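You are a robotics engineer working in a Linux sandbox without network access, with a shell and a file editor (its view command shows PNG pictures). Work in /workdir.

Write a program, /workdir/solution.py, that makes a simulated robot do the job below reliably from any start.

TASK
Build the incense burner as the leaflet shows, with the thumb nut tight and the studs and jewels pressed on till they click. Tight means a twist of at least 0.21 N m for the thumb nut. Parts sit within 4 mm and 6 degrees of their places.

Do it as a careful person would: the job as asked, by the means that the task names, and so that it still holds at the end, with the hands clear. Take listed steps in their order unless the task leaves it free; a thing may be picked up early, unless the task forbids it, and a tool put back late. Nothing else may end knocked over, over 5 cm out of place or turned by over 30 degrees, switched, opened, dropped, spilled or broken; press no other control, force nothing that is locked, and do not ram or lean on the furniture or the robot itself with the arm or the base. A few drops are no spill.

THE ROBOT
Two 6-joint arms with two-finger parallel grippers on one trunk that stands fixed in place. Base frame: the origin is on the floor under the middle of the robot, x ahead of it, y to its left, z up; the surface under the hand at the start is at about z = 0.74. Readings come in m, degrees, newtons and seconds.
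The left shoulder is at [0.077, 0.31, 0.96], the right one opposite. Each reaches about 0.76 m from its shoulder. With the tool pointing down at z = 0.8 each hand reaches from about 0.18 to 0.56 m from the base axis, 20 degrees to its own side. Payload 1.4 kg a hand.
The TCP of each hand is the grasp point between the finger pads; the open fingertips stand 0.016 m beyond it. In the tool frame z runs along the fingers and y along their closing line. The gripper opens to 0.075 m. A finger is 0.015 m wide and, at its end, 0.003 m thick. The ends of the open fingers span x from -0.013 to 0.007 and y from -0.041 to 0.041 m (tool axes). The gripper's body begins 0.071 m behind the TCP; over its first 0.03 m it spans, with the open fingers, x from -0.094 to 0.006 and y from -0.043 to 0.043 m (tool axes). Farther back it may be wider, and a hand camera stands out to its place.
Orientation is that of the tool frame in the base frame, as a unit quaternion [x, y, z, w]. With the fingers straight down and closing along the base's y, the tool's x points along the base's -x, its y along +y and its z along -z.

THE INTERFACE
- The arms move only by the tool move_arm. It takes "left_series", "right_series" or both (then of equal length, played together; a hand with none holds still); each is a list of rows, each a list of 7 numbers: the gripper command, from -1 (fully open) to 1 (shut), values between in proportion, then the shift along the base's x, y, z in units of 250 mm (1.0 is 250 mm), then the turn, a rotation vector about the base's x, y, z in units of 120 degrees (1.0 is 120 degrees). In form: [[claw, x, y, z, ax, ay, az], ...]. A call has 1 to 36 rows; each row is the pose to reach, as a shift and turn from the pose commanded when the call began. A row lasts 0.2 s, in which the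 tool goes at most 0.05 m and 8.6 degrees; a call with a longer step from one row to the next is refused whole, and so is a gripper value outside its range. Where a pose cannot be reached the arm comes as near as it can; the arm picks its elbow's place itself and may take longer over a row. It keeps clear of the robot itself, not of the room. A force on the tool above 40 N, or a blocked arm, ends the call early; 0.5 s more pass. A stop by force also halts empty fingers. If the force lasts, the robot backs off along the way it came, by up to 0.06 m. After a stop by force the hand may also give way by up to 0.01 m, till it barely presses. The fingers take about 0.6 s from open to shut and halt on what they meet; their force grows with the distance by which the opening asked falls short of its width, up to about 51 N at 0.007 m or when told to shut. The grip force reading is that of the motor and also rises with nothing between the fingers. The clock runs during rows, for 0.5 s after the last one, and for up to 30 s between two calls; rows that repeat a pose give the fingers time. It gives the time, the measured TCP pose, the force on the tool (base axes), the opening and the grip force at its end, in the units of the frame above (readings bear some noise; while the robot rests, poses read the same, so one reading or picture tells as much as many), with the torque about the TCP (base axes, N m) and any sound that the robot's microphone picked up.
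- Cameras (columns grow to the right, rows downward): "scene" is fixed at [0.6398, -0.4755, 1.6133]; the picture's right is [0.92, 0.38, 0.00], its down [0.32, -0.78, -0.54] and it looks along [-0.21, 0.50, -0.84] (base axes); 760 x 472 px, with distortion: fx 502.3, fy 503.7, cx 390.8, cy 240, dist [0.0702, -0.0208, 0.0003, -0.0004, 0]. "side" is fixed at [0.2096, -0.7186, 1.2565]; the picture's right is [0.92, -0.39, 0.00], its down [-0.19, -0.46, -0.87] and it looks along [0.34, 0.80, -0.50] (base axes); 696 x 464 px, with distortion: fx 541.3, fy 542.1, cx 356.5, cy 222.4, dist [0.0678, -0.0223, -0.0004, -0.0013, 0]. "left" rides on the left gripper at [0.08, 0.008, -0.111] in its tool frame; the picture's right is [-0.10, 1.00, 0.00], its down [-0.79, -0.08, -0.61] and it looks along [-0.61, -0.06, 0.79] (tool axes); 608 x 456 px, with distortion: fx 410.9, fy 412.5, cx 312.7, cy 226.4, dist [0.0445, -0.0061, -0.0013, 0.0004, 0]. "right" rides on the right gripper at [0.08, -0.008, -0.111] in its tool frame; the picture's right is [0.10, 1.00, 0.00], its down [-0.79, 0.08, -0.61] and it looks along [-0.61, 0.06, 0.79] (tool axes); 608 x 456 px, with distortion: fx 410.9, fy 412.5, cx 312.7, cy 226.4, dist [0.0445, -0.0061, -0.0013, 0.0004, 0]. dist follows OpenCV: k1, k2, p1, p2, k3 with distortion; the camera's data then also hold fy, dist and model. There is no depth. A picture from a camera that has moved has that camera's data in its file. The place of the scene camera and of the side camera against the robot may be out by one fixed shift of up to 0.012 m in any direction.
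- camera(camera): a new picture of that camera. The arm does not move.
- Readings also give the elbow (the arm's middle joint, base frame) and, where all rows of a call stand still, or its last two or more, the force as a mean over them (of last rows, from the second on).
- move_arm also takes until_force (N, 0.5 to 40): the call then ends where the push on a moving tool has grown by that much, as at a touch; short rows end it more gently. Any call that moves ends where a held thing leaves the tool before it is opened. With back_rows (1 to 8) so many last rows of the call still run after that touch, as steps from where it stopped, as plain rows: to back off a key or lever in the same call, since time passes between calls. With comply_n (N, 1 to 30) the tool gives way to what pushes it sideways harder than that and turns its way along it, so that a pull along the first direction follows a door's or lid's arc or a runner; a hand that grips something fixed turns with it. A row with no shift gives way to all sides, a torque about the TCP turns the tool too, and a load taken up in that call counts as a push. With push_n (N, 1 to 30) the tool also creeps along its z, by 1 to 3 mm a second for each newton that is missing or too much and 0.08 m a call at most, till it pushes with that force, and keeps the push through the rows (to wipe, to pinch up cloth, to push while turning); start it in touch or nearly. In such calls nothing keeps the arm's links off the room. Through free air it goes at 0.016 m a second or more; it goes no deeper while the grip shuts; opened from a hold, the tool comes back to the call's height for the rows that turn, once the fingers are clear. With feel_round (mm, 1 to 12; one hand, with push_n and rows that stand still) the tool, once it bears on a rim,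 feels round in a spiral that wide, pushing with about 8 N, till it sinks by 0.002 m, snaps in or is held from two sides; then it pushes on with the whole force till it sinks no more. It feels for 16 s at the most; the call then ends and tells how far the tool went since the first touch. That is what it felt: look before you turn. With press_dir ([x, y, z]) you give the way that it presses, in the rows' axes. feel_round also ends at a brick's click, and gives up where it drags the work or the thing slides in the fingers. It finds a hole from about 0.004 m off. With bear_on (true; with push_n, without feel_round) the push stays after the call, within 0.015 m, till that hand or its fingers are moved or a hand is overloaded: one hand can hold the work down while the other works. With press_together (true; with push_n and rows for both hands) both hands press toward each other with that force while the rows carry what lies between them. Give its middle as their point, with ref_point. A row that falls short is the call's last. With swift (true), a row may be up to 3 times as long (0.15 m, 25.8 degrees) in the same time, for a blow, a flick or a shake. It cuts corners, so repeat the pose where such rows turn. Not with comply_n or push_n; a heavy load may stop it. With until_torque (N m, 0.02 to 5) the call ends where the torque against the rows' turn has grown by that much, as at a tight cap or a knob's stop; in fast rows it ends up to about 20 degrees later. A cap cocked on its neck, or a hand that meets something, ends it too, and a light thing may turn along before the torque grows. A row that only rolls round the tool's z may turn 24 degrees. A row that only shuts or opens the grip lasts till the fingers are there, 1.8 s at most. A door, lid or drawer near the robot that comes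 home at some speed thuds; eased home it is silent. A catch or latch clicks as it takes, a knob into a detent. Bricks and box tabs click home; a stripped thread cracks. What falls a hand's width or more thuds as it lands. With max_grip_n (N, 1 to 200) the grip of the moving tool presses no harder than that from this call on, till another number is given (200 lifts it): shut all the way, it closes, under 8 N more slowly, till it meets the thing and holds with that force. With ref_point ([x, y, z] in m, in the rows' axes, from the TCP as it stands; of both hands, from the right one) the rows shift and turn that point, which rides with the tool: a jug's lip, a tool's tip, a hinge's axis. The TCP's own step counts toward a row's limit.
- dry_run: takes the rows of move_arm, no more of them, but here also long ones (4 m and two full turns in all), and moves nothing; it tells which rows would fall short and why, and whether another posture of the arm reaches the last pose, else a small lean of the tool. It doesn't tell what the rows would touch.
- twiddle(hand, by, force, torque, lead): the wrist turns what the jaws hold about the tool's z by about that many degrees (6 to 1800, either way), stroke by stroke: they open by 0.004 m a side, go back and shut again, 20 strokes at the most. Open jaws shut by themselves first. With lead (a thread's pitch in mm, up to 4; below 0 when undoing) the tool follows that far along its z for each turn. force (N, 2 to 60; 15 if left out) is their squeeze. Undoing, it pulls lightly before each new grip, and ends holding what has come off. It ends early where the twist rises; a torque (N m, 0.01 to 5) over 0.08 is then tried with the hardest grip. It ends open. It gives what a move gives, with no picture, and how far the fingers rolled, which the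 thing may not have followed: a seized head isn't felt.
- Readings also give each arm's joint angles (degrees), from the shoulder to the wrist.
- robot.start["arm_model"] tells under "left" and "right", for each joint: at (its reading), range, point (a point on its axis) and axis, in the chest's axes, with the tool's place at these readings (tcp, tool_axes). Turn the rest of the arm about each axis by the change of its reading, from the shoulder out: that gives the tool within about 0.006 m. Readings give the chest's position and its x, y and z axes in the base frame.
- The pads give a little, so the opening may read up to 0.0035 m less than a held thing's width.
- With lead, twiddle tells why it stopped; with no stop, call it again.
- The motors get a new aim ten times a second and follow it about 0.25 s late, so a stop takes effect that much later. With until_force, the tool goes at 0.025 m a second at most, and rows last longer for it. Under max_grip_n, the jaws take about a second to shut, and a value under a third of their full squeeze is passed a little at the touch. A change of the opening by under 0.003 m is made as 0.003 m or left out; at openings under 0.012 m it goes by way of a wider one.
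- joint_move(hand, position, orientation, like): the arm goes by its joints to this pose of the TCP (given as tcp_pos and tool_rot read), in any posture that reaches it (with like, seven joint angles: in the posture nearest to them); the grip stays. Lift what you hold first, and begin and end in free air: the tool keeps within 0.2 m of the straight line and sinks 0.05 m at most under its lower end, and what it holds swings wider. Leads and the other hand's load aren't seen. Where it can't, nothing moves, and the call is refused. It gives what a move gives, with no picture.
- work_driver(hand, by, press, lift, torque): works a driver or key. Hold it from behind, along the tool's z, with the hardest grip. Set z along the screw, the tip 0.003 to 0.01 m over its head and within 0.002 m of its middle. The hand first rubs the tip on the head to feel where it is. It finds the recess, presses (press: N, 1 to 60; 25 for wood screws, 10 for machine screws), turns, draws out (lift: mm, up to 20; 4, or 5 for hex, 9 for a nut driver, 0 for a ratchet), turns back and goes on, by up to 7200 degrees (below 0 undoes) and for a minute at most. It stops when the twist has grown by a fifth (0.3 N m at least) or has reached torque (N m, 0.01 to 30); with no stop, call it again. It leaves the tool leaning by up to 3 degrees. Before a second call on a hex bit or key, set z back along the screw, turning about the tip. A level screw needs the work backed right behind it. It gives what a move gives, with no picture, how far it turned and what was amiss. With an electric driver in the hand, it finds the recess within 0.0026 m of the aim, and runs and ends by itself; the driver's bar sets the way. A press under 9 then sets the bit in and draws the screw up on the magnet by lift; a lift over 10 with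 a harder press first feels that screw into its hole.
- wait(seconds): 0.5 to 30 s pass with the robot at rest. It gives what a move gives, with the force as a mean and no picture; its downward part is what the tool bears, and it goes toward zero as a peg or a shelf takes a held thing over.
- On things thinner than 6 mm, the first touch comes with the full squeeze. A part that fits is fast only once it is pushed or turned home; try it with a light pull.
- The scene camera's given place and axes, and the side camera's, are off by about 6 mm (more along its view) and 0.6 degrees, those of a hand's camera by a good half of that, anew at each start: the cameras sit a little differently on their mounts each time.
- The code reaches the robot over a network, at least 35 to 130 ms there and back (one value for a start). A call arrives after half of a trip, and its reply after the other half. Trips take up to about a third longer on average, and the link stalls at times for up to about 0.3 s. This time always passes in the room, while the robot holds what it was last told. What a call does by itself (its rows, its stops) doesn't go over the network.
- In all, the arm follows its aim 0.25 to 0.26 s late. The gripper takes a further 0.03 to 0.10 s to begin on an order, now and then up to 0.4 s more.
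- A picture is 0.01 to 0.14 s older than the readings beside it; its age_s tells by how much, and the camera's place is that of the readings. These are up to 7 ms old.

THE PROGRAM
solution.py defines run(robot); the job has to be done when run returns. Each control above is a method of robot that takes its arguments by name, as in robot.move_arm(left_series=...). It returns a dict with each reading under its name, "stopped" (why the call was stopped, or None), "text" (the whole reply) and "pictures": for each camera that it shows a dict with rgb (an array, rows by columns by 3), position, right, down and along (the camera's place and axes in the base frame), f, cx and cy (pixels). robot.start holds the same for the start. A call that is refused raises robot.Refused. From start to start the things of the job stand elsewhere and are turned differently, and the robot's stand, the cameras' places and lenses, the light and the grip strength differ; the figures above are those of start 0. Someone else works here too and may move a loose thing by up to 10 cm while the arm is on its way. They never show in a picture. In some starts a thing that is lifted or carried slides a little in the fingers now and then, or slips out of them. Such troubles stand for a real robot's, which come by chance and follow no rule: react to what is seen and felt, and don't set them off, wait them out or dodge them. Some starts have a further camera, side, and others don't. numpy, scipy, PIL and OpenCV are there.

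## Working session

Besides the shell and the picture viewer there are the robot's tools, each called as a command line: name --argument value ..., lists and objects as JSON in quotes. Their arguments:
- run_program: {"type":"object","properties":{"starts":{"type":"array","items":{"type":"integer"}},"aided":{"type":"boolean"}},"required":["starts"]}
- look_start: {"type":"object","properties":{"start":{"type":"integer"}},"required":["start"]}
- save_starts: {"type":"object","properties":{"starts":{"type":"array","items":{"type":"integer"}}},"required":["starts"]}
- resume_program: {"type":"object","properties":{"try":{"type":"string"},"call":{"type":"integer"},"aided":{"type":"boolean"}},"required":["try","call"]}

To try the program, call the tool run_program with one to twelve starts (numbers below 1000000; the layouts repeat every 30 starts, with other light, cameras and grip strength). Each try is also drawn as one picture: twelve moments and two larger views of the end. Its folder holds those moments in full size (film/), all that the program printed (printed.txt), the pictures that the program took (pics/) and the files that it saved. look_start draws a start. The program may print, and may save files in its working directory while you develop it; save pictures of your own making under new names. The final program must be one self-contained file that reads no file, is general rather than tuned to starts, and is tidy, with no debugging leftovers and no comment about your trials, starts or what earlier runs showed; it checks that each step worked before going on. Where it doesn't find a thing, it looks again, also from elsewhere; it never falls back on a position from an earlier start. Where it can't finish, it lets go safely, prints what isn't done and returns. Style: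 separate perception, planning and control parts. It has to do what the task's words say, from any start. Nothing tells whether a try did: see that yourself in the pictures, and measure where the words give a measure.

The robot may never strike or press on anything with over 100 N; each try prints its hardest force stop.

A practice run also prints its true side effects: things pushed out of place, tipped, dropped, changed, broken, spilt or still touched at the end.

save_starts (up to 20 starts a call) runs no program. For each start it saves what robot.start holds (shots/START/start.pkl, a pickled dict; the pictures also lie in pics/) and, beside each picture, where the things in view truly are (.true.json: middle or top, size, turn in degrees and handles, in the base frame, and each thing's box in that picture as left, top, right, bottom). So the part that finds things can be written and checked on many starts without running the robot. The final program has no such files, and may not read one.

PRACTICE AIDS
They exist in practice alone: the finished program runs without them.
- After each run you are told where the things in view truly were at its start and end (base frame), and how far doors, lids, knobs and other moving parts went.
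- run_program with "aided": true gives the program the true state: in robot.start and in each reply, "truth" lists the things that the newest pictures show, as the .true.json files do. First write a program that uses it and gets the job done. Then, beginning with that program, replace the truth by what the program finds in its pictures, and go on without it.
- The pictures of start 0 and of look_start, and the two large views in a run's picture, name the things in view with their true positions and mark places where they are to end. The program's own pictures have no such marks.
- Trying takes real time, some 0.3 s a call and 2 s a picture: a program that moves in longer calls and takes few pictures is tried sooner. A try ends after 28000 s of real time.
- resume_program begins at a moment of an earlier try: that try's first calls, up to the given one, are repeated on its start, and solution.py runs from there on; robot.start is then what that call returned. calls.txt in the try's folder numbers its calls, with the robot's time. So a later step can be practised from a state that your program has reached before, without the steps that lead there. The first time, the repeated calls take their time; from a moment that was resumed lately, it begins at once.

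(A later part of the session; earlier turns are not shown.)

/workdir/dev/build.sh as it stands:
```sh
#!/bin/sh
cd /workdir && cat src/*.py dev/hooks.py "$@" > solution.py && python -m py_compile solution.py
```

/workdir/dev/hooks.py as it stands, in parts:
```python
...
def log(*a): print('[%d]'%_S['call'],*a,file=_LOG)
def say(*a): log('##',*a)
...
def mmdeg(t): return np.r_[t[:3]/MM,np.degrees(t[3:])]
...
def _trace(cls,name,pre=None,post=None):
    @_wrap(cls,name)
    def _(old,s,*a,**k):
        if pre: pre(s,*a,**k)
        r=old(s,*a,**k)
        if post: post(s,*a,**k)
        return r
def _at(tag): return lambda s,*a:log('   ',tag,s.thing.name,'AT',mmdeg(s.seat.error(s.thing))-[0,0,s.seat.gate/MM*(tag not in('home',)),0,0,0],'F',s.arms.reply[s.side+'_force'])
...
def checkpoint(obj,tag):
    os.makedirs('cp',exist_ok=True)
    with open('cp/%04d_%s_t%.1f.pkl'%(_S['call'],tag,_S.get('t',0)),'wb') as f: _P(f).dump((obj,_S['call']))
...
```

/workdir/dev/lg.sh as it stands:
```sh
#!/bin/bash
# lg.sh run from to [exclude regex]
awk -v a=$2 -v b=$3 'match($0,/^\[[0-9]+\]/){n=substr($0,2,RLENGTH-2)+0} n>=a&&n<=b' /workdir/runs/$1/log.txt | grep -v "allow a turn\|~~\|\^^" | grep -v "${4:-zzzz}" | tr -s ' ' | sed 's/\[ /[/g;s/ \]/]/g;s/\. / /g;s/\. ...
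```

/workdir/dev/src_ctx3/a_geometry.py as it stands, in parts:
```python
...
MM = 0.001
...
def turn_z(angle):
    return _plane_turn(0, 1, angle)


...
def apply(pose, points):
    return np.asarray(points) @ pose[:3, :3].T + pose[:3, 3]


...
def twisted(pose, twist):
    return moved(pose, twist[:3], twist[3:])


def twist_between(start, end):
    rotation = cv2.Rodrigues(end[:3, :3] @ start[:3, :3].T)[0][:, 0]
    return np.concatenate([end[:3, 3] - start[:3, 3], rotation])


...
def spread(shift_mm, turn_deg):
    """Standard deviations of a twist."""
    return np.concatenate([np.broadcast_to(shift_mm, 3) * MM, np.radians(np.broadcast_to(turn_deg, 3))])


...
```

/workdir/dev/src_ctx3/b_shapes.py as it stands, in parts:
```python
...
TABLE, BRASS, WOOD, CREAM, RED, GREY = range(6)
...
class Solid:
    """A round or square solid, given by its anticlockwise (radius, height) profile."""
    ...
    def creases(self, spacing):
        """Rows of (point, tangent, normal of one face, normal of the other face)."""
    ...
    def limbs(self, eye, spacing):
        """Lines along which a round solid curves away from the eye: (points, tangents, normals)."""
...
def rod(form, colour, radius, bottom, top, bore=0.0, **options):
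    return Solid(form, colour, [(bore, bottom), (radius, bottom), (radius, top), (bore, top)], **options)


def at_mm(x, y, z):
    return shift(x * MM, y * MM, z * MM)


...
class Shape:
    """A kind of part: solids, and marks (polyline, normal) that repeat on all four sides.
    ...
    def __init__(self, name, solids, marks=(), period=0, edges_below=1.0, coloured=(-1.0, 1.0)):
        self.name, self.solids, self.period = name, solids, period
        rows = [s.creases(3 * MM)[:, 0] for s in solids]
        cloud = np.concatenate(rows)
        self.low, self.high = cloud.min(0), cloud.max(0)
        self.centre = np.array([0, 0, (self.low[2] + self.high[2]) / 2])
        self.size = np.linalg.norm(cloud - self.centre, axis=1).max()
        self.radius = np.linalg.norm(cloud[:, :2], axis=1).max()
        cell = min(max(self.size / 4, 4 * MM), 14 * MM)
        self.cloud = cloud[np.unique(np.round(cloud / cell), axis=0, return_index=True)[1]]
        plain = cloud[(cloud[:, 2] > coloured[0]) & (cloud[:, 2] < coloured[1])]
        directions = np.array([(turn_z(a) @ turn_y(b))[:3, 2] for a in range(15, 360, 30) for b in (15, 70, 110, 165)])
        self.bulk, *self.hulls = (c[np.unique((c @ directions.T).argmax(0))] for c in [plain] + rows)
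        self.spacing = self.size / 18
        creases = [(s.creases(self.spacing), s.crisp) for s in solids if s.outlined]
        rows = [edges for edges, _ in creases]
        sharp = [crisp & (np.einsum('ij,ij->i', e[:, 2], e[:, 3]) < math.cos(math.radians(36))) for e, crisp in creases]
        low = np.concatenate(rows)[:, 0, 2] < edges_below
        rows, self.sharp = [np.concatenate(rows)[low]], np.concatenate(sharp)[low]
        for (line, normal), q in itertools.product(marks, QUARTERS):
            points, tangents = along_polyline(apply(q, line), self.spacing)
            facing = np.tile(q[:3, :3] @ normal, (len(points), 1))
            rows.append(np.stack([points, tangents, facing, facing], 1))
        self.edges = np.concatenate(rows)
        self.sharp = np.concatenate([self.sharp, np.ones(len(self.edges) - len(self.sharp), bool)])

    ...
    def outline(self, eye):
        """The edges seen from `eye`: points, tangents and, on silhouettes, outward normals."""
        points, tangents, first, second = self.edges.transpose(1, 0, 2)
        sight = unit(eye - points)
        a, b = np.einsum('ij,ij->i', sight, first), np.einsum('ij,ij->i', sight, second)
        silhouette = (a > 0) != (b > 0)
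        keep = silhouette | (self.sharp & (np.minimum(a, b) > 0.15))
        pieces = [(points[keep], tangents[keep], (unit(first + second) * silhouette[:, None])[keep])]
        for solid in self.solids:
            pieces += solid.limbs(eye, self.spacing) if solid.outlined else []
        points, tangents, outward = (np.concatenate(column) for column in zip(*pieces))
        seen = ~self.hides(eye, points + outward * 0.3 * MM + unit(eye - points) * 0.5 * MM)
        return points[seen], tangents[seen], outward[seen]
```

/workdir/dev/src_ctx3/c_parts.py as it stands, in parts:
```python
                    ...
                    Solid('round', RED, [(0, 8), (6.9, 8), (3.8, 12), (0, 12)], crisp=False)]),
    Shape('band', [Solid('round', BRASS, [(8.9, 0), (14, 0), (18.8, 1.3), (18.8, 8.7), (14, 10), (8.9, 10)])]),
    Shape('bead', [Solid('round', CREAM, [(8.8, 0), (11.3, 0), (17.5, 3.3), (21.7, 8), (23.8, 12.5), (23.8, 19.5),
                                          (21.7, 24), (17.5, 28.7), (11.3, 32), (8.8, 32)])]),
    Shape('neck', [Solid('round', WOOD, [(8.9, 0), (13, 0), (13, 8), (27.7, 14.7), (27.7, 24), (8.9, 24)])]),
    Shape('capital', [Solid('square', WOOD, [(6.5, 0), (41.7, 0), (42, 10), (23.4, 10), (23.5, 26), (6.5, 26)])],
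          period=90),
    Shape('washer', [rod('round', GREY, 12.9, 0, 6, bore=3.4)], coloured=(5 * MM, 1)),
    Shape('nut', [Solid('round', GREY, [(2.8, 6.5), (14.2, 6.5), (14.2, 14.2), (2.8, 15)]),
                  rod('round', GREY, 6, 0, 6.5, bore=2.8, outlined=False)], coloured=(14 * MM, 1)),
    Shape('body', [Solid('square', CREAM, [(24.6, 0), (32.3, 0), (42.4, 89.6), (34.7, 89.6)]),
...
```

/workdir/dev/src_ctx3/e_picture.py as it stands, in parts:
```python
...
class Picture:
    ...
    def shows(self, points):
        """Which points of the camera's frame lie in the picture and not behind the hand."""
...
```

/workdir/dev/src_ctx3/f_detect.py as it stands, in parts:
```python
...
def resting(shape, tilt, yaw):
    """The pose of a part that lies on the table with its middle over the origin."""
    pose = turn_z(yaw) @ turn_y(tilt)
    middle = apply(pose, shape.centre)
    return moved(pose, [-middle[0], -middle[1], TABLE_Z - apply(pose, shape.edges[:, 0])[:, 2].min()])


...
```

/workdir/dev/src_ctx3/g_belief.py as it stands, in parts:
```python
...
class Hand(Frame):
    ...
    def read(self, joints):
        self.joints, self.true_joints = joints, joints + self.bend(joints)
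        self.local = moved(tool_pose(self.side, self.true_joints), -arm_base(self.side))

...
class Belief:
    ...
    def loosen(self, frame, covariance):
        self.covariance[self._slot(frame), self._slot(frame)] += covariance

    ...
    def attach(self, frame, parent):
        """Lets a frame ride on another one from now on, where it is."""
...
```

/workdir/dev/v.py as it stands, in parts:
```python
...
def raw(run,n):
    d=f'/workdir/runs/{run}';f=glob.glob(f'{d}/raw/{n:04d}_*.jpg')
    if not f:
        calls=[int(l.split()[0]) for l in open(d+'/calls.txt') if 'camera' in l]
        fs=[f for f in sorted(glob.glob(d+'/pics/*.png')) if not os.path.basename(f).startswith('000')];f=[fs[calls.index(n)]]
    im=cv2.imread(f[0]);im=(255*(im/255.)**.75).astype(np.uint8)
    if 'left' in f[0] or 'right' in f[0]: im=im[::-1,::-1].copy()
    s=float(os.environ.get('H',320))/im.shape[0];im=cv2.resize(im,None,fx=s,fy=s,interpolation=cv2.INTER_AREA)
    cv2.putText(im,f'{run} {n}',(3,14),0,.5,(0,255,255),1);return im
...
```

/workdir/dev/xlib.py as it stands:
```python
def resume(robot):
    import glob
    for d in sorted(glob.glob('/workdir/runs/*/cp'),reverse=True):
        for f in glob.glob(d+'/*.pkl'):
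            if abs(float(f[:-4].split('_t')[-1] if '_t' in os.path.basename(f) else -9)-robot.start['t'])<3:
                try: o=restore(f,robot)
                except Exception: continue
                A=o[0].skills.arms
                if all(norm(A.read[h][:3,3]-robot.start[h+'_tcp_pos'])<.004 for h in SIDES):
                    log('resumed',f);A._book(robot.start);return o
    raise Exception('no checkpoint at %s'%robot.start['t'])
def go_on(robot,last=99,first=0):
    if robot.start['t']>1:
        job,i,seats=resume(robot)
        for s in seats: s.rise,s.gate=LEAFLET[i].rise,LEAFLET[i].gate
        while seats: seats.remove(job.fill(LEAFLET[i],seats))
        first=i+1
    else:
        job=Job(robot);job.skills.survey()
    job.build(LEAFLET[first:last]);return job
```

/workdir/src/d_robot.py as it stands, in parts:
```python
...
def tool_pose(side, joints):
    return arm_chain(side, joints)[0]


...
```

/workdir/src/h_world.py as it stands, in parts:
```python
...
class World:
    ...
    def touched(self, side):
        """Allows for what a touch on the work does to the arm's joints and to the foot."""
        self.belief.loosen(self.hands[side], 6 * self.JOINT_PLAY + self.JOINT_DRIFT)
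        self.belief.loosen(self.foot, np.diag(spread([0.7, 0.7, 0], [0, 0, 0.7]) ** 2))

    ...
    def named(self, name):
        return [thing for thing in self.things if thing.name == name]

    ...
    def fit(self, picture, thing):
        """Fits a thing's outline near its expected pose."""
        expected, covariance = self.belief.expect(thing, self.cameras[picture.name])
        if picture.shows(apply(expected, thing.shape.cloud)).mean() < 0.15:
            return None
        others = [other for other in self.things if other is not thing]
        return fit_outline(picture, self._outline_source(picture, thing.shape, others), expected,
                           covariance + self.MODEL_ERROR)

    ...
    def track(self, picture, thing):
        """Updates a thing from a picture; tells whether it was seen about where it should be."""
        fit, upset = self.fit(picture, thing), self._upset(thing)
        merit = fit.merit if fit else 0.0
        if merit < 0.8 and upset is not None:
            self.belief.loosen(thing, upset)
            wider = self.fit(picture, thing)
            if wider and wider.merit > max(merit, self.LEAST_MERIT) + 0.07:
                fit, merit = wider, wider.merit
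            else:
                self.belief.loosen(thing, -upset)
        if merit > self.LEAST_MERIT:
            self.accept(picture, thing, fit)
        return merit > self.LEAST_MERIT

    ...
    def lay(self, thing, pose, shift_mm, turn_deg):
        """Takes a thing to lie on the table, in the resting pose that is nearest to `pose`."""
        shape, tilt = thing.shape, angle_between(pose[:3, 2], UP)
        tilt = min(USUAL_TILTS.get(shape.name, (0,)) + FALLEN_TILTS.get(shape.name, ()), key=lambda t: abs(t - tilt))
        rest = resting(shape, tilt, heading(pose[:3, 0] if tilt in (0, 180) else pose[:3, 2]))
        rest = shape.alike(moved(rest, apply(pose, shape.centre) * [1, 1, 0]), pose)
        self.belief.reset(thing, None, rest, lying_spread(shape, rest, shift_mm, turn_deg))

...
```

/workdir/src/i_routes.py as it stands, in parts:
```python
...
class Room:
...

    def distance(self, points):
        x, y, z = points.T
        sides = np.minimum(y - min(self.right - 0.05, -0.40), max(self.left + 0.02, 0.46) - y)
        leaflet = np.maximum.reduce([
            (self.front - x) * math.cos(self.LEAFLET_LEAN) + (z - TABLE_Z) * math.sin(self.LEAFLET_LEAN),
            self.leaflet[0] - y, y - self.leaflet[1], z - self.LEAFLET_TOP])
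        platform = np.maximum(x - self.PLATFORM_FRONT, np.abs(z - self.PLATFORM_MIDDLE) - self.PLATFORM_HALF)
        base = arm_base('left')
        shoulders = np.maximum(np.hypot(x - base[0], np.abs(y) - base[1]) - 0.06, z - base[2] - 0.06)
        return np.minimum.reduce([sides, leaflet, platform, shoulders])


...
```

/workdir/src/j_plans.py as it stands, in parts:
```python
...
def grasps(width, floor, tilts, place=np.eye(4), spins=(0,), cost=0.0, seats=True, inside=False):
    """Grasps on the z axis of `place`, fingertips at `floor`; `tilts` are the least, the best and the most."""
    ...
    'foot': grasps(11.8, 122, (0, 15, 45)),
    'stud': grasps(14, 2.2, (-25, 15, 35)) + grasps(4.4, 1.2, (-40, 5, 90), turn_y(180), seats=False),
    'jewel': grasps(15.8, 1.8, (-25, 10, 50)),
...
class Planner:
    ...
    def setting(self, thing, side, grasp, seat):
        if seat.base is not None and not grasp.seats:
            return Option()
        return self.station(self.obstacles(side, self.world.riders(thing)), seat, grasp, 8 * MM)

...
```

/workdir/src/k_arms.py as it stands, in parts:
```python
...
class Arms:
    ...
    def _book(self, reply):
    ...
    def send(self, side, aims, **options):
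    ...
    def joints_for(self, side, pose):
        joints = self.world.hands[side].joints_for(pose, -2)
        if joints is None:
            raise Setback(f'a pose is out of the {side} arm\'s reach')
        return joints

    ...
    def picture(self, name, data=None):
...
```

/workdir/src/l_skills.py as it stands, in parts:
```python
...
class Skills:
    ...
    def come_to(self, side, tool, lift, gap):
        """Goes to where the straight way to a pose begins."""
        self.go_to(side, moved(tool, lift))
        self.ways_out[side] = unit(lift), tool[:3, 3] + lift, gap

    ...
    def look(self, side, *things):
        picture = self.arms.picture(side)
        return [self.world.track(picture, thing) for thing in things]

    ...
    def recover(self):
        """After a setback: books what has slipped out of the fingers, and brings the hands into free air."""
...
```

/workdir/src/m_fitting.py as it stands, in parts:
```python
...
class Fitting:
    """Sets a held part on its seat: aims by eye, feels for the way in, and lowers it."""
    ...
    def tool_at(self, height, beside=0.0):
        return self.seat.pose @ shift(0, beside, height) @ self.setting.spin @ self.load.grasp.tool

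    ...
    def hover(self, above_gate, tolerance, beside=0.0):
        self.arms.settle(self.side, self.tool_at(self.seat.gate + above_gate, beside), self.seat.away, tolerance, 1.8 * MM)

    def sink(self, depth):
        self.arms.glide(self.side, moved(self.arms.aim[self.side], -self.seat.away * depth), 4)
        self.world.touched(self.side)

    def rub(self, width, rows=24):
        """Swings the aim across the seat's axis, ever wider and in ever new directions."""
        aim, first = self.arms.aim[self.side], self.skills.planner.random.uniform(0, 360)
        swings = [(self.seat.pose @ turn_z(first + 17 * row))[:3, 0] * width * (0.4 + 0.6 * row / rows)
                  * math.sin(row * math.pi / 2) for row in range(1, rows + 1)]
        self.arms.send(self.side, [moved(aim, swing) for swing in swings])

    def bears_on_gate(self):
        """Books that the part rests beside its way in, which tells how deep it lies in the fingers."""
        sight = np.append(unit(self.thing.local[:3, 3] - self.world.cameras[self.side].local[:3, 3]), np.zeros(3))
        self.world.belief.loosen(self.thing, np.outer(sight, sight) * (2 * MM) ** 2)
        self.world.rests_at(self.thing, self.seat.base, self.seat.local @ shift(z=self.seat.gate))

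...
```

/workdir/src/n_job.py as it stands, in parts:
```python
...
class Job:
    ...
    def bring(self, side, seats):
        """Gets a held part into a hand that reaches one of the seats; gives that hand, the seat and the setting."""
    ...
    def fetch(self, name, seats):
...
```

View /workdir/dev/v.png

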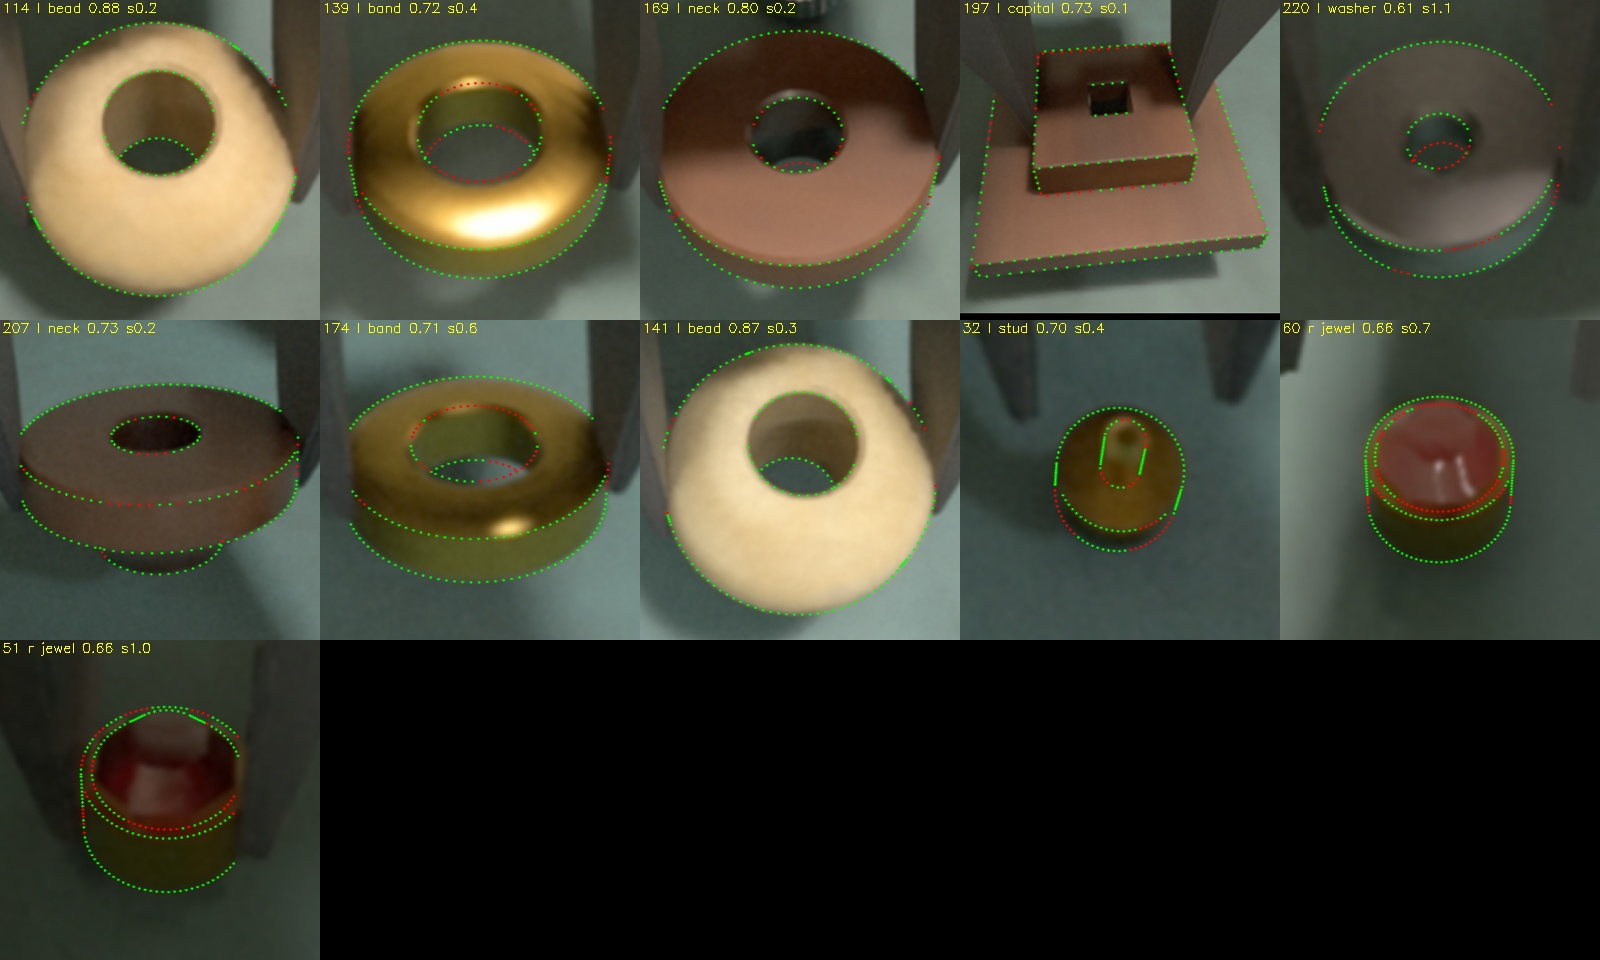

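```bash
cd /workdir && cat > dev/ed.py <<'E'
import glob
def _f(k): return glob.glob(f'/workdir/src/{k}*')[0] if len(k)<3 else '/workdir/'+k
def sub(k,a,b,n=1):
    f=_f(k);s=open(f).read();assert s.count(a)>=1,(f,a);assert n==0 or s.count(a)==1,('many',f,a);open(f,'w').write(s.replace(a,b))
def span(k,a,b,new):
    f=_f(k);s=open(f).read();i=s.index(a);j=s.index(b,i+1) if b else len(s);open(f,'w').write(s[:i]+new+s[j:])
E
cd dev && python - <<'E'
from ed import *
sub('c',"""Shape('band', [Solid('round', BRASS, [(8.9, 0), (14, 0), (18.8, 1.3), (18.8, 8.7), (14, 10), (8.9, 10)])]),
    Shape('bead', [Solid('round', CREAM, [(8.8, 0), (11.3, 0), (17.5, 3.3), (21.7, 8), (23.8, 12.5), (23.8, 19.5),
                                          (21.7, 24), (17.5, 28.7), (11.3, 32), (8.8, 32)])]),
    Shape('neck', [Solid('round', WOOD, [(8.9, 0), (13, 0), (13, 8), (27.7, 14.7), (27.7, 24), (8.9, 24)])]),""",
"""Shape('band', [bored(BRASS, 9, [(14, 0), (18.8, 1.3), (18.8, 8.7), (14, 10)])]),
    Shape('bead', [bored(CREAM, 8.9, [(11.3, 0), (17.5, 3.3), (21.7, 8), (23.8, 12.5), (23.8, 19.5), (21.7, 24),
                                      (17.5, 28.7), (11.3, 32)], 0.4)]),
    Shape('neck', [bored(WOOD, 8.9, [(13, 0), (13, 8), (27.7, 14.7), (27.7, 24)])]),""")
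sub('c',"rod('round', GREY, 12.9, 0, 6, bore=3.4)","bored(GREY, 3.4, [(12.9, 0), (12.9, 6)])")
sub('b',"def at_mm(",'''def bored(colour, bore, outside, chamfer=1.3):
    top = outside[-1][1]
    inside = [(bore + chamfer, top), (bore, top - chamfer), (bore, chamfer), (bore + chamfer, 0)]
    return Solid('round', colour, outside + inside)


def at_mm(''')
sub('b',"creases = [(s.creases(self.spacing), s.crisp)","creases = [(s.creases(self._spacing_on(s)), s.crisp)")
sub('b',"solid.limbs(eye, self.spacing)","solid.limbs(eye, self._spacing_on(solid))")
sub('b',"""    def distance(self, points):
        return np.minimum.reduce(""","""    def _spacing_on(self, solid):
        return min(self.spacing, max(2 * MM, solid.profile[:, 0].max() / 2))

    def distance(self, points):
        return np.minimum.reduce(""")
sub('h',"if picture.shows(apply(expected, thing.shape.cloud)).mean() < 0.15:","if picture.shows(apply(expected, thing.shape.cloud)).sum() < 4:")
sub('h',"if merit < 0.8 and upset","if merit < 0.7 and upset")
sub('h',"self.LEAST_MERIT) + 0.07","self.LEAST_MERIT - 0.05) + 0.09")
sub('j',"grasps(4.4, 1.2, (-40","grasps(4.4, 2.5, (-40")
E
cd .. && cat > dev/x5.py <<'E'
def experiment(robot):
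    job,i,seats=resume(robot);k=job.skills;A=k.arms;w=k.world
    for n in range(5):
        try:
            k.recover()
            if not k.loads: job.fetch('nut',seats)
            if not k.loads: continue
            s=job.bring(list(k.loads)[0],seats);break
        except Setback: pass
    side=s.side;f=Fitting(k,side,s.seat,s);say(w.hands[side].joints_for(s.tool))
    k.come_to(side,s.tool,s.lift,.036);f.look();f.hover(5*MM,2.5*MM);f.look();f.hover(3*MM,.6*MM);f.sink(9*MM);f.rub(4*MM);f.sink(4*MM);f.look()
    checkpoint((job,f),'nuton')
    for n in range(4):
        r=robot.twiddle(hand=side,by=360,force=15,torque=.05,lead=2);A._book(r);say(r['text'].split('\n')[0][:100],r['t'],r[side+'_wrist_torque'],r[side+'_finger_gap'],w.hands[side].joints)
        if n==0: w.belief.attach(f.thing,w.foot)
        w.belief.loosen(f.thing,np.diag(spread([.5,.5,3],[1,1,0])**2));w.touched(side);f.look()
        say('hand',mmdeg(twist_between(f.tool_at(0),w.hands[side].pose)))
E
dev/build.sh dev/xlib.py dev/x5.py; ls runs/014_start44/cp; tail -2 runs/014_start44/calls.txt
```

```text
0025_band_t49.0.pkl
0105_bead_t152.5.pkl
0130_band_t184.1.pkl
0157_neck_t219.3.pkl
0187_capital_t257.5.pkl
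0211_washer_t287.4.pkl
0238_nut_t320.0.pkl
237 320.0 s move_arm
238 320.1 s camera
```

resume_program --try "014_start44" --call 238

```text
start 44: the program ran to its end; ended at 501 s after 27 calls; force stops 0; side effects: none; picture: runs/015_start44/film.png
truly, at the start (base frame, m): burner foot middle [0.5, 0.068, 0.822], turned -90.0 degrees; brass band middle [0.549, 0.289, 0.745], turned -155.0 degrees; turned bead middle [0.319, 0.404, 0.756], turned 169.0 degrees; brass band middle [0.417, 0.266, 0.745], turned 1.0 degrees; flared neck middle [0.359, 0.162, 0.752], turned 53.0 degrees; square capital middle [0.499, 0.47, 0.753], turned 12.0 degrees; thick washer middle [0.489, 0.205, 0.743], turned -5.0 degrees; burner body middle [0.608, -0.087, 0.79], turned -84.0 degrees; brass liner middle [0.503, -0.324, 0.758], turned 79.0 degrees; iron grate middle [0.636, -0.22, 0.75], turned -148.0 degrees; pierced lid middle [0.488, -0.092, 0.766], turned -95.0 degrees; thumb nut middle [0.518, 0.378, 0.747], turned 53.0 degrees; brass corner stud middle [0.469, -0.209, 0.749], turned -178.0 degrees; red jewel middle [0.388, -0.015, 0.746], turned -27.0 degrees; brass corner stud middle [0.653, 0.092, 0.749], turned 51.0 degrees; red jewel middle [0.606, 0.073, 0.746], turned -5.0 degrees
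truly, at the end (base frame, m): burner foot middle [0.337, 0.098, 0.822], turned -86.0 degrees; brass band middle [0.338, 0.098, 0.831], turned 178.0 degrees; turned bead middle [0.337, 0.097, 0.81], turned -171.0 degrees; brass band middle [0.338, 0.097, 0.789], turned 65.0 degrees; flared neck middle [0.338, 0.098, 0.848], turned 48.0 degrees; square capital middle [0.338, 0.098, 0.873], turned 7.0 degrees; thick washer middle [0.338, 0.098, 0.889], turned 42.0 degrees; burner body middle [0.608, -0.087, 0.79], turned -84.0 degrees; brass liner middle [0.503, -0.324, 0.758], turned 79.0 degrees; iron grate middle [0.636, -0.22, 0.75], turned -148.0 degrees; pierced lid middle [0.488, -0.092, 0.766], turned -95.0 degrees; thumb nut middle [0.439, 0.02, 0.753], turned 26.0 degrees; brass corner stud middle [0.469, -0.209, 0.749], turned -178.0 degrees; red jewel middle [0.388, -0.019, 0.746], turned -28.0 degrees; brass corner stud middle [0.653, 0.092, 0.749], turned 51.0 degrees; red jewel middle [0.606, 0.073, 0.746], turned -5.0 degrees
crashed
```

```bash
cd /workdir && ls runs | tail -2; N=60 W=330 dev/lg.sh $(ls runs | tail -1) 0 999 "nudge\|gap \|  fit"
```

```text
014_start9
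015_start44
[238] resumed /workdir/runs/014_start44/cp/0238_nut_t320.0.pkl
[238] ## move nut left cost 0.1 tilt 0 [518 385 741] to [329 91 892] 
[248] ## [-40.2 28 85.5 65.7 0.3 9.3]
[250] look nut AT [-1.2 -3.4 18.6 -0.4 0.3 0] F [2.2, -1.4, 0.1]
[251] hover nut AT [-0.6 -1.1 5.7 -0.4 0.1 -0] F [1.4, -0.6, 0.1]
[252] look nut AT [-1.1 -2.3 5.6 -0.4 0.1 0] F [1.4, -0.6, 0.1]
[253] hover nut AT [0.5 -0.1 3.9 -0.1 -0.2 0] F [1.6, -1.0, -1.1]
[254] sink nut AT [1.5 -0.5 1.5 -0.4 -0.5 -0] F [0.7, -1.8, 5.5]
[256] rub nut AT [0.8 -1.3 1.7 -0.5 -0.3 0] F [3.4, -2.2, 3.4]
[257] sink nut AT [1.4 -0.5 1.3 -0.6 -0.4 0] F [1.3, -2.7, 6.9]
[258] look nut AT [1.1 -0.6 1.9 -0.5 -0.4 -0] F [1.3, -2.7, 6.9]
[259] TEXT twiddle the grip shut on nothing ['heard: thud', 'fingers rolled: 16.0', 'strokes: 1', 'stopped: the grip shut on nothing']
[259] ## t: 401.4 401.4 [0.0, -0.03, 0.02] 0.0053 [-45.1 24.4 90.1 65.9 0.4 55.3]
[260] look nut AT [0.5 2.1 -7 1 1.1 0] F [-1.1, 0.7, -0.7]
[260] ## hand [-4.8 -3.1 177.2 -67.1 -164.3 -1.4]
[261] TEXT twiddle the twist at the wrist rose to the torque asked for ['fingers rolled: 11.0', 'strokes: 2', 'stopped: the twist at the wrist rose to the torque asked for']
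[261] ## t: 438.1 438.1 [-0.01, 0.0, 0.0] 0.0745 [-45.6 23.9 91.5 65.9 0.3 63.5]
[262] look nut AT [0.5 2.1 -6.9 1 1.1 -0] F [-0.9, 1.1, -0.3]
[262] ## hand [-4.6 -1.4 174.8 -79.2 -157.7 -1.7]
[263] TEXT twiddle the grip shut on nothing ['fingers rolled: 1.0', 'strokes: 1', 'stopped: the grip shut on nothing']
[263] ## t: 499.7 499.7 [-0.01, 0.01, -0.03] 0.0 [-46.8 18 100.7 60.6 -0.9 100.6]
[265] ## SETBACK the foot is not where it was
[265] Traceback (most recent call last):
 File "solution.py", line 2444, in run
 try: experiment(_Robot(robot))
 File "solution.py", line 2482, in experiment
 w.belief.loosen(f.thing,np.diag(spread([.5,.5,3],[1,1,0])**2));w.touched(side);f.look()
 File "solution.py", line 2377, in <lambda>
 old=getattr(cls,name);setattr(cls,name,lambda s,*a,**k:f(old,s,*a,**k))
 File "solution.py", line 2395, in _
 r=old(s,*a,**k)
 File "solution.py", line 2104, in look
 self.world.track(self.skills.confirm(self.side, self.world.foot), self.thing)
 File "solution.py", line 2012, in confirm
 raise Setback(f'the {thing.name} is not where it was')
<run_path>.Setback: the foot is not where it was

[265] cpu 4
```

```bash
cd /workdir && ls runs/015_start44/pics | grep png | head -20 | tr '\n' ' '; head -3 runs/015_start44/calls.txt; grep camera runs/015_start44/calls.txt | tail -12 | tr '\n' ' '; N=40 dev/lg.sh 015_start44 0 258 "foot\|capital\|AT"
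```

```text
274_left.png 276_left.png 278_left.png 283_left.png 285_left.png 287_left.png 289_left.png 296_left.png 299_left.png 302_left.png 305_left.png 306_scene.png 1 1.9 s move_arm
2 2.0 s camera
3 3.3 s move_arm
238 320.1 s camera 240 324.2 s camera 242 325.9 s camera 246 329.5 s camera 248 331.2 s camera 250 335.5 s camera 252 337.1 s camera 258 347.9 s camera 260 401.6 s camera 262 438.2 s camera 264 499.8 s camera 265 500.9 s camera [238] resumed /workdir/runs/014_start44/cp/0238_nut_t320.0.pkl
[238] ## move nut left cost 0.1 tilt 0 [518 385 741] to [329 91 892] 
[240] fit left nut n177 sup 0.54 surprise 2.1 [2.7 -4.4 1.1 -0.1 -0.2 -0]
[240] fit left nut n177 sup 0.54 surprise 1.1 [2.8 -4.3 0.9 -0 -0.1 -0]
[241] nudge l [-4.6 2.3 29.4] -> [0.9 0.8 -0.6 -0.2 -0.1 -0] F [-2.2, 0.1, 1.2]
[242] fit left nut n176 sup 0.55 surprise 2.1 [0.7 -1.5 0.7 -0.1 -0.1 -0]
[242] fit left nut n176 sup 0.55 surprise 0.8 [0.8 -1.5 0.6 0 -0.1 -0]
[243] nudge l [0.3 2.2 8.6] -> [2 1.5 1.8 0 -0.3 -0] F [-1.1, -0.2, 0.5]
[244] nudge l [2 1.5 1.8] -> [0.9 0.9 0.1 0 -0.4 -0.2] F [2.6, 1.1, 1.9]
[245] gap l 0.0 -> 25.8 57.4
[246] fit left nut n136 sup 0.55 surprise 3.6 [-1.8 -1.1 1.9 1.1 -1.8 -0]
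[246] fit left nut n135 sup 0.63 surprise 2.4 [-4.1 -2.4 5.7 0.1 -0.3 -0]
[247] nudge l [-0 0 -35.6] -> [-2.9 -0.6 -8.7 -0.1 0.8 0] F [-0.9, 0.4, -0.9]
[248] fit left nut n135 sup 0.59 surprise 0.8 [-0.2 -0.2 0.6 -0.3 0 0]
[248] fit left nut n134 sup 0.60 surprise 0.6 [-0.6 -0.6 1.5 -0.8 -0.1 0]
[248] ## [-40.2 28 85.5 65.7 0.3 9.3]
[250] fit left nut n134 sup 0.67 surprise 0.4 [-0.1 0.1 0.2 0.2 0 -0]
[250] fit left nut n134 sup 0.67 surprise 0.4 [-0.3 0.5 0.6 0.8 0.1 -0]
[251] nudge l [-1 -3.3 13.6] -> [-0.5 -1 0.7 -0.4 0.1 -0] F [1.4, -0.6, 0.1]
[252] fit left nut n134 sup 0.67 surprise 0.2 [0 0 0 0.1 -0 0]
[252] fit left nut n134 sup 0.67 surprise 0.3 [0 0.1 0.1 0.3 -0.2 0]
[253] nudge l [-1.1 -2.2 2.6] -> [0.5 -0.1 0.9 -0.1 -0.2 -0.1] F [1.6, -1.0, -1.1]
[258] fit left nut n134 sup 0.67 surprise 0.2 [-0 0.1 0.1 0 0 -0]
[258] fit left nut n134 sup 0.67 surprise 0.2 [-0.2 0.3 0.5 0.3 0.2 -0]
```

```bash
cd /workdir && sed -i 's/f=\[fs\[calls.index(n)\]\]/f=[fs[calls.index(n)-len(calls)]]/' dev/v.py && python dev/v.py 4 015s44:240_nut,242_nut,246_nut,248_nut,250_nut,258_nut,252,258
```

```text
(no output)
```

View /workdir/dev/v.png

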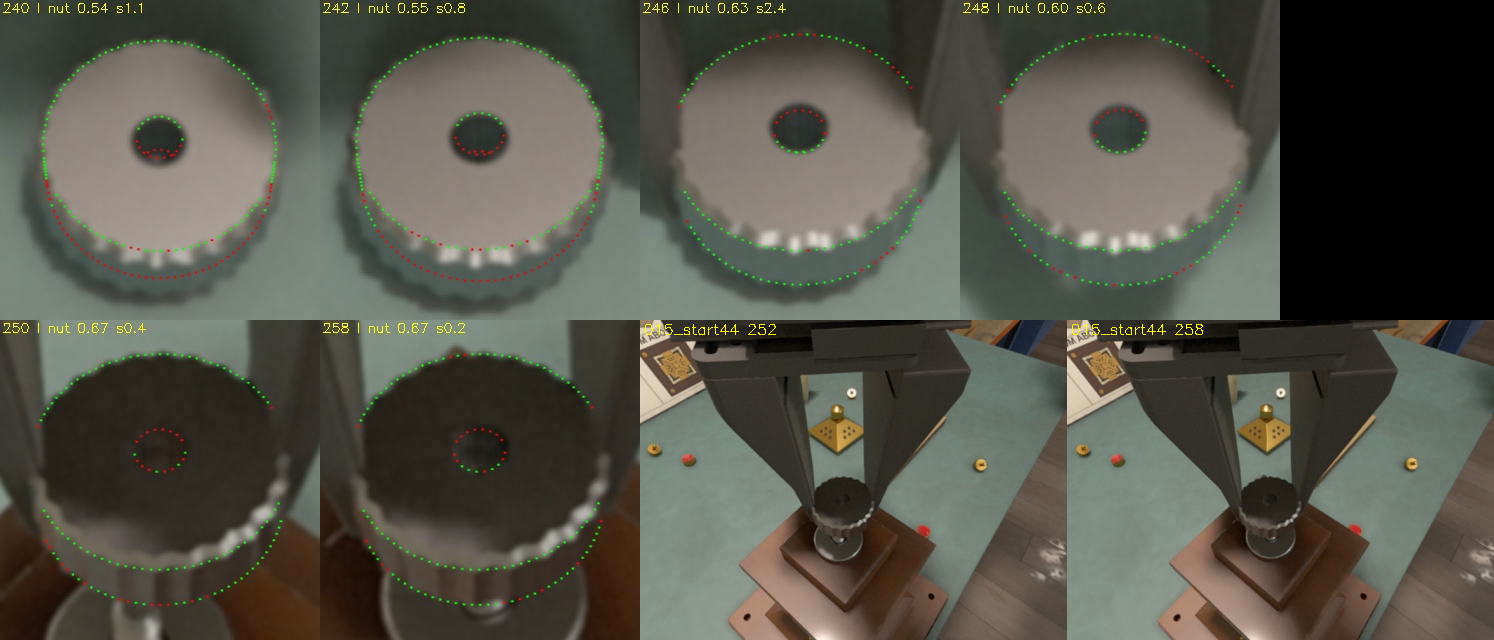

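```bash
cd /workdir && grep -h -A12 '"thumb nut"' shots/0/pics/*scene*.true.json | tr -d ' \n' | cut -c1-200; cd dev && python - <<'E'
from ed import *
sub('f',"apply(pose, shape.edges[:, 0])[:, 2].min()","apply(pose, np.concatenate(shape.hulls))[:, 2].min()")
sub('c',"""Shape('nut', [Solid('round', GREY, [(2.8, 6.5), (14.2, 6.5), (14.2, 14.2), (2.8, 15)]),
                  rod('round', GREY, 6, 0, 6.5, bore=2.8, outlined=False)],""","""Shape('nut', [rod('round', GREY, 14.4, 6.5, 14.6, bore=3.2), rod('round', GREY, 6, 0, 6.5, bore=3.2, outlined=False)],
         """)
E
cd .. && cat >> src/m_fitting.py <<'E'
class ScrewFitting(Fitting):
    """Starts the thumb nut on its thread, runs it down stroke by stroke, and tightens it."""

    def __init__(self, *arguments):
        super().__init__(*arguments)
        self.middle_spin, self.angle = self.setting.spin, 0.0

    def face(self, angle):
        self.angle, self.setting.spin = angle, turn_z(angle) @ self.middle_spin

    def turn(self, angle, descent=0.0):
        """Turns the hand about the thread, with the push that it has."""
        arms, side, height = self.arms, self.side, self.height
        count = math.ceil(abs(angle - self.angle) / 6)
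        poses = []
        for each, level in np.linspace((self.angle, height), (angle, height - descent), count + 1):
            self.face(each)
            poses.append(tool_pose(side, arms.joints_for(side, self.tool_at(level))))
        lead = twist_between(poses[0], arms.aim[side])
        arms.send(side, [twisted(pose, lead) for pose in poses[1:] + poses[-1:]])


E
cat > dev/x5.py <<'E'
_trace(ScrewFitting,'turn',None,lambda s,*a:(_at('turn%d'%s.angle)(s),log('      torque',s.arms.reply[s.side+'_wrist_torque'],'lag',mmdeg(twist_between(s.arms.read[s.side],s.arms.aim[s.side])))))
def experiment(robot):
    job,i,seats=resume(robot);k=job.skills;A=k.arms;w=k.world
    t=w.named('nut')[0];w.lay(t,t.pose,6,1)
    for n in range(5):
        try:
            k.recover()
            if not k.loads: job.fetch('nut',seats)
            if not k.loads: continue
            s=job.bring(list(k.loads)[0],seats);break
        except Setback: pass
    side=s.side;f=ScrewFitting(k,side,s.seat,s);say(w.hands[side].joints_for(s.tool))
    k.come_to(side,s.tool,s.lift,.036);f.look()
    for a in (-90,0,90): f.turn(a);f.look()
    f.hover(4*MM,1.5*MM,4.5*MM);f.sink(13*MM);f.look();f.bears_on_gate();f.sink(-13*MM)
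    f.hover(5*MM,2.5*MM);f.look();f.hover(3*MM,.6*MM);f.sink(9*MM);f.rub(4*MM);f.sink(4*MM);f.look()
    checkpoint((job,f),'nuton')
    for a in (45,0,-45,-90): f.turn(a);f.look()
    checkpoint((job,f),'nutturned')
    f.sink(-8*MM);f.sink(-8*MM);f.look()
E
dev/build.sh dev/xlib.py dev/x5.py
```

```text
{"time_s":0.0,"things":[{"name":"burnerfoot","centre":[0.5,0.018,0.822],"size":[0.144,0.144,0.164],"yaw":-90.0,"tilt":0,"foot_top_z":[0.74,0.904],"box":[369,200,462,292]},{"name":"brassband","centre":
```

resume_program --try "014_start44" --call 238

```text
start 44: the program ran to its end; ended at 383 s after 43 calls; force stops 0; side effects: bu nut is still touched; picture: runs/016_start44/film.png
truly, at the start (base frame, m): burner foot middle [0.5, 0.068, 0.822], turned -90.0 degrees; brass band middle [0.549, 0.289, 0.745], turned -155.0 degrees; turned bead middle [0.319, 0.404, 0.756], turned 169.0 degrees; brass band middle [0.417, 0.266, 0.745], turned 1.0 degrees; flared neck middle [0.359, 0.162, 0.752], turned 53.0 degrees; square capital middle [0.499, 0.47, 0.753], turned 12.0 degrees; thick washer middle [0.489, 0.205, 0.743], turned -5.0 degrees; burner body middle [0.608, -0.087, 0.79], turned -84.0 degrees; brass liner middle [0.503, -0.324, 0.758], turned 79.0 degrees; iron grate middle [0.636, -0.22, 0.75], turned -148.0 degrees; pierced lid middle [0.488, -0.092, 0.766], turned -95.0 degrees; thumb nut middle [0.518, 0.378, 0.747], turned 53.0 degrees; brass corner stud middle [0.469, -0.209, 0.749], turned -178.0 degrees; red jewel middle [0.388, -0.015, 0.746], turned -27.0 degrees; brass corner stud middle [0.653, 0.092, 0.749], turned 51.0 degrees; red jewel middle [0.606, 0.073, 0.746], turned -5.0 degrees
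truly, at the end (base frame, m): burner foot middle [0.329, 0.089, 0.823], turned -90.0 degrees; brass band middle [0.329, 0.088, 0.79], turned 62.0 degrees; square capital middle [0.33, 0.088, 0.874], turned 0.0 degrees; thick washer middle [0.33, 0.089, 0.89], turned -36.0 degrees; burner body middle [0.608, -0.087, 0.79], turned -84.0 degrees; brass liner middle [0.503, -0.324, 0.758], turned 79.0 degrees; iron grate middle [0.636, -0.22, 0.75], turned -148.0 degrees; pierced lid middle [0.488, -0.092, 0.766], turned -95.0 degrees; thumb nut middle [0.33, 0.088, 0.905], turned -97.0 degrees; brass corner stud middle [0.469, -0.209, 0.749], turned -178.0 degrees; red jewel middle [0.388, -0.015, 0.746], turned -27.0 degrees; brass corner stud middle [0.653, 0.092, 0.749], turned 51.0 degrees; red jewel middle [0.606, 0.073, 0.746], turned -5.0 degrees; brass corner stud middle [0.528, -0.174, 0.749], turned -38.0 degrees; red jewel middle [0.312, -0.029, 0.746], turned -13.0 degrees; brass corner stud middle [0.303, -0.159, 0.749], turned -36.0 degrees
```

```bash
cd /workdir && N=60 W=130 dev/lg.sh $(ls runs | tail -1) 0 999 "nudge\|  fit"
```

```text
[238] resumed /workdir/runs/014_start44/cp/0238_nut_t320.0.pkl
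[238] ## move nut left cost 0.1 tilt 0 [518 385 747] to [329 91 892] 
[244] gap l 0.0 -> 25.8 58.1
[247] ## [-38.2 27.2 86 66.6 0.4 -3.8]
[249] look nut AT [0.6 -0.1 18 -0 0.3 -0] F [1.1, -0.4, -0.5]
[250] turn-90 nut AT [-0.3 0.4 17.2 0 0.9 0] F [2.8, -4.1, 0.7]
[250] torque [0.09, 0.0, 0.05] lag [-0.7 -0.4 -3.1 -0 -0.7 -0.2]
[251] look nut AT [-1.3 -1.4 17.6 0 1.1 0] F [2.8, -4.1, 0.7]
[252] turn0 nut AT [0.1 -3.5 19.6 -0.3 0 0] F [0.6, -0.4, -0.5]
[252] torque [0.03, 0.01, 0.0] lag [-1.7 1.8 -5.2 0.3 0.4 0.4]
[253] look nut AT [0.2 -4 19.2 -0.1 -0.1 -0] F [0.6, -0.4, -0.5]
[254] turn90 nut AT [0.1 -3.2 17.2 0.6 0.1 0] F [4.6, -2.8, -0.2]
[254] torque [0.09, 0.01, -0.01] lag [-1.7 1.2 -3.2 -0.4 0.2 0.2]
[255] look nut AT [0.4 -2.6 16.6 0.9 0 0] F [4.6, -2.8, -0.2]
[256] hover nut AT [-0.4 4.4 4.1 0.3 0 0] F [0.7, -0.2, -1.0]
[257] sink nut AT [-0.2 4.6 -0.5 -0.1 0.1 0] F [2.8, -1.2, 5.4]
[258] look nut AT [-0 4.3 0.2 -0.1 -0.1 -0] F [2.8, -1.2, 5.4]
[258] bears_on_gate nut AT [0 4.4 0 -0.1 -0.1 -0] F [2.8, -1.2, 5.4]
[259] sink nut AT [-1 5.1 3.7 0.1 0.3 0] F [-0.1, -0.7, -1.7]
[262] hover nut AT [0.3 0.1 3.8 0.3 -0.1 -0] F [-1.2, 1.1, -0.6]
[263] look nut AT [0.8 0.6 3.9 0.4 -0.2 -0] F [-1.2, 1.1, -0.6]
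[265] hover nut AT [-0.2 0 3.8 -0.1 0.1 0] F [-0.5, -0.5, -1.3]
[266] sink nut AT [0.2 0.1 -4.5 -0.1 0.1 0] F [0.3, 0.1, -0.6]
[268] rub nut AT [-0.3 -0.3 -6.4 -0.2 0.2 0] F [-1.8, 0.7, -1.3]
[269] sink nut AT [0.1 -0.2 -6.6 -0.1 0.1 0] F [-0.6, 1.0, 0.5]
[270] look nut AT [-0.1 -0.5 -6.4 -0.2 0.1 0] F [-0.6, 1.0, 0.5]
[271] turn45 nut AT [-0.9 -0.5 -6.6 -0.8 0 -0] F [-0.1, -1.0, 0.7]
[271] torque [0.25, 0.18, 0.06] lag [-0.8 0.4 -8.2 0.3 0.4 -0.4]
[272] look nut AT [-0.4 -0.3 -6.7 -0.6 -0.1 0] F [-0.1, -1.0, 0.7]
[273] turn0 nut AT [-0.4 -0.4 -6.6 -0.6 -0.1 0] F [-1.9, 2.3, 0.7]
[273] torque [-0.19, -0.06, 0.05] lag [-0.8 0.6 -8.2 0.3 0.4 -0.5]
[274] look nut AT [-0.2 -0.3 -7.1 -0.8 0.1 -0] F [-1.9, 2.3, 0.7]
[275] turn-45 nut AT [0.4 0.1 -7.3 -0.8 0.8 0] F [-0.4, -1.2, 1.7]
[275] torque [0.04, -0.19, 0.02] lag [-1.6 0.2 -8 0.3 -0.2 -0.5]
[276] look nut AT [-0.1 0.4 -7.2 -1 0.8 -0] F [-0.4, -1.2, 1.7]
[277] turn-90 nut AT [-0.1 0.5 -7.2 -0.8 0.8 0] F [0.9, -1.4, 2.0]
[277] torque [0.18, 0.24, 0.04] lag [-1.5 0.1 -8.1 0.1 -0.3 -0.1]
[278] look nut AT [-0 0.4 -7.5 -0.7 0.9 0] F [0.9, -1.4, 2.0]
[279] sink nut AT [-0.6 0.8 -7.1 -0.4 1.1 -0] F [-1.5, 2.9, -3.4]
[280] sink nut AT [-0.8 0.1 -6.2 -0.2 1.6 0] F [-0.8, 0.7, -7.7]
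[281] look nut AT [0.4 0.3 -7.1 -0.5 1.2 -0] F [-0.8, 0.7, -7.7]
[281] cpu 4
```

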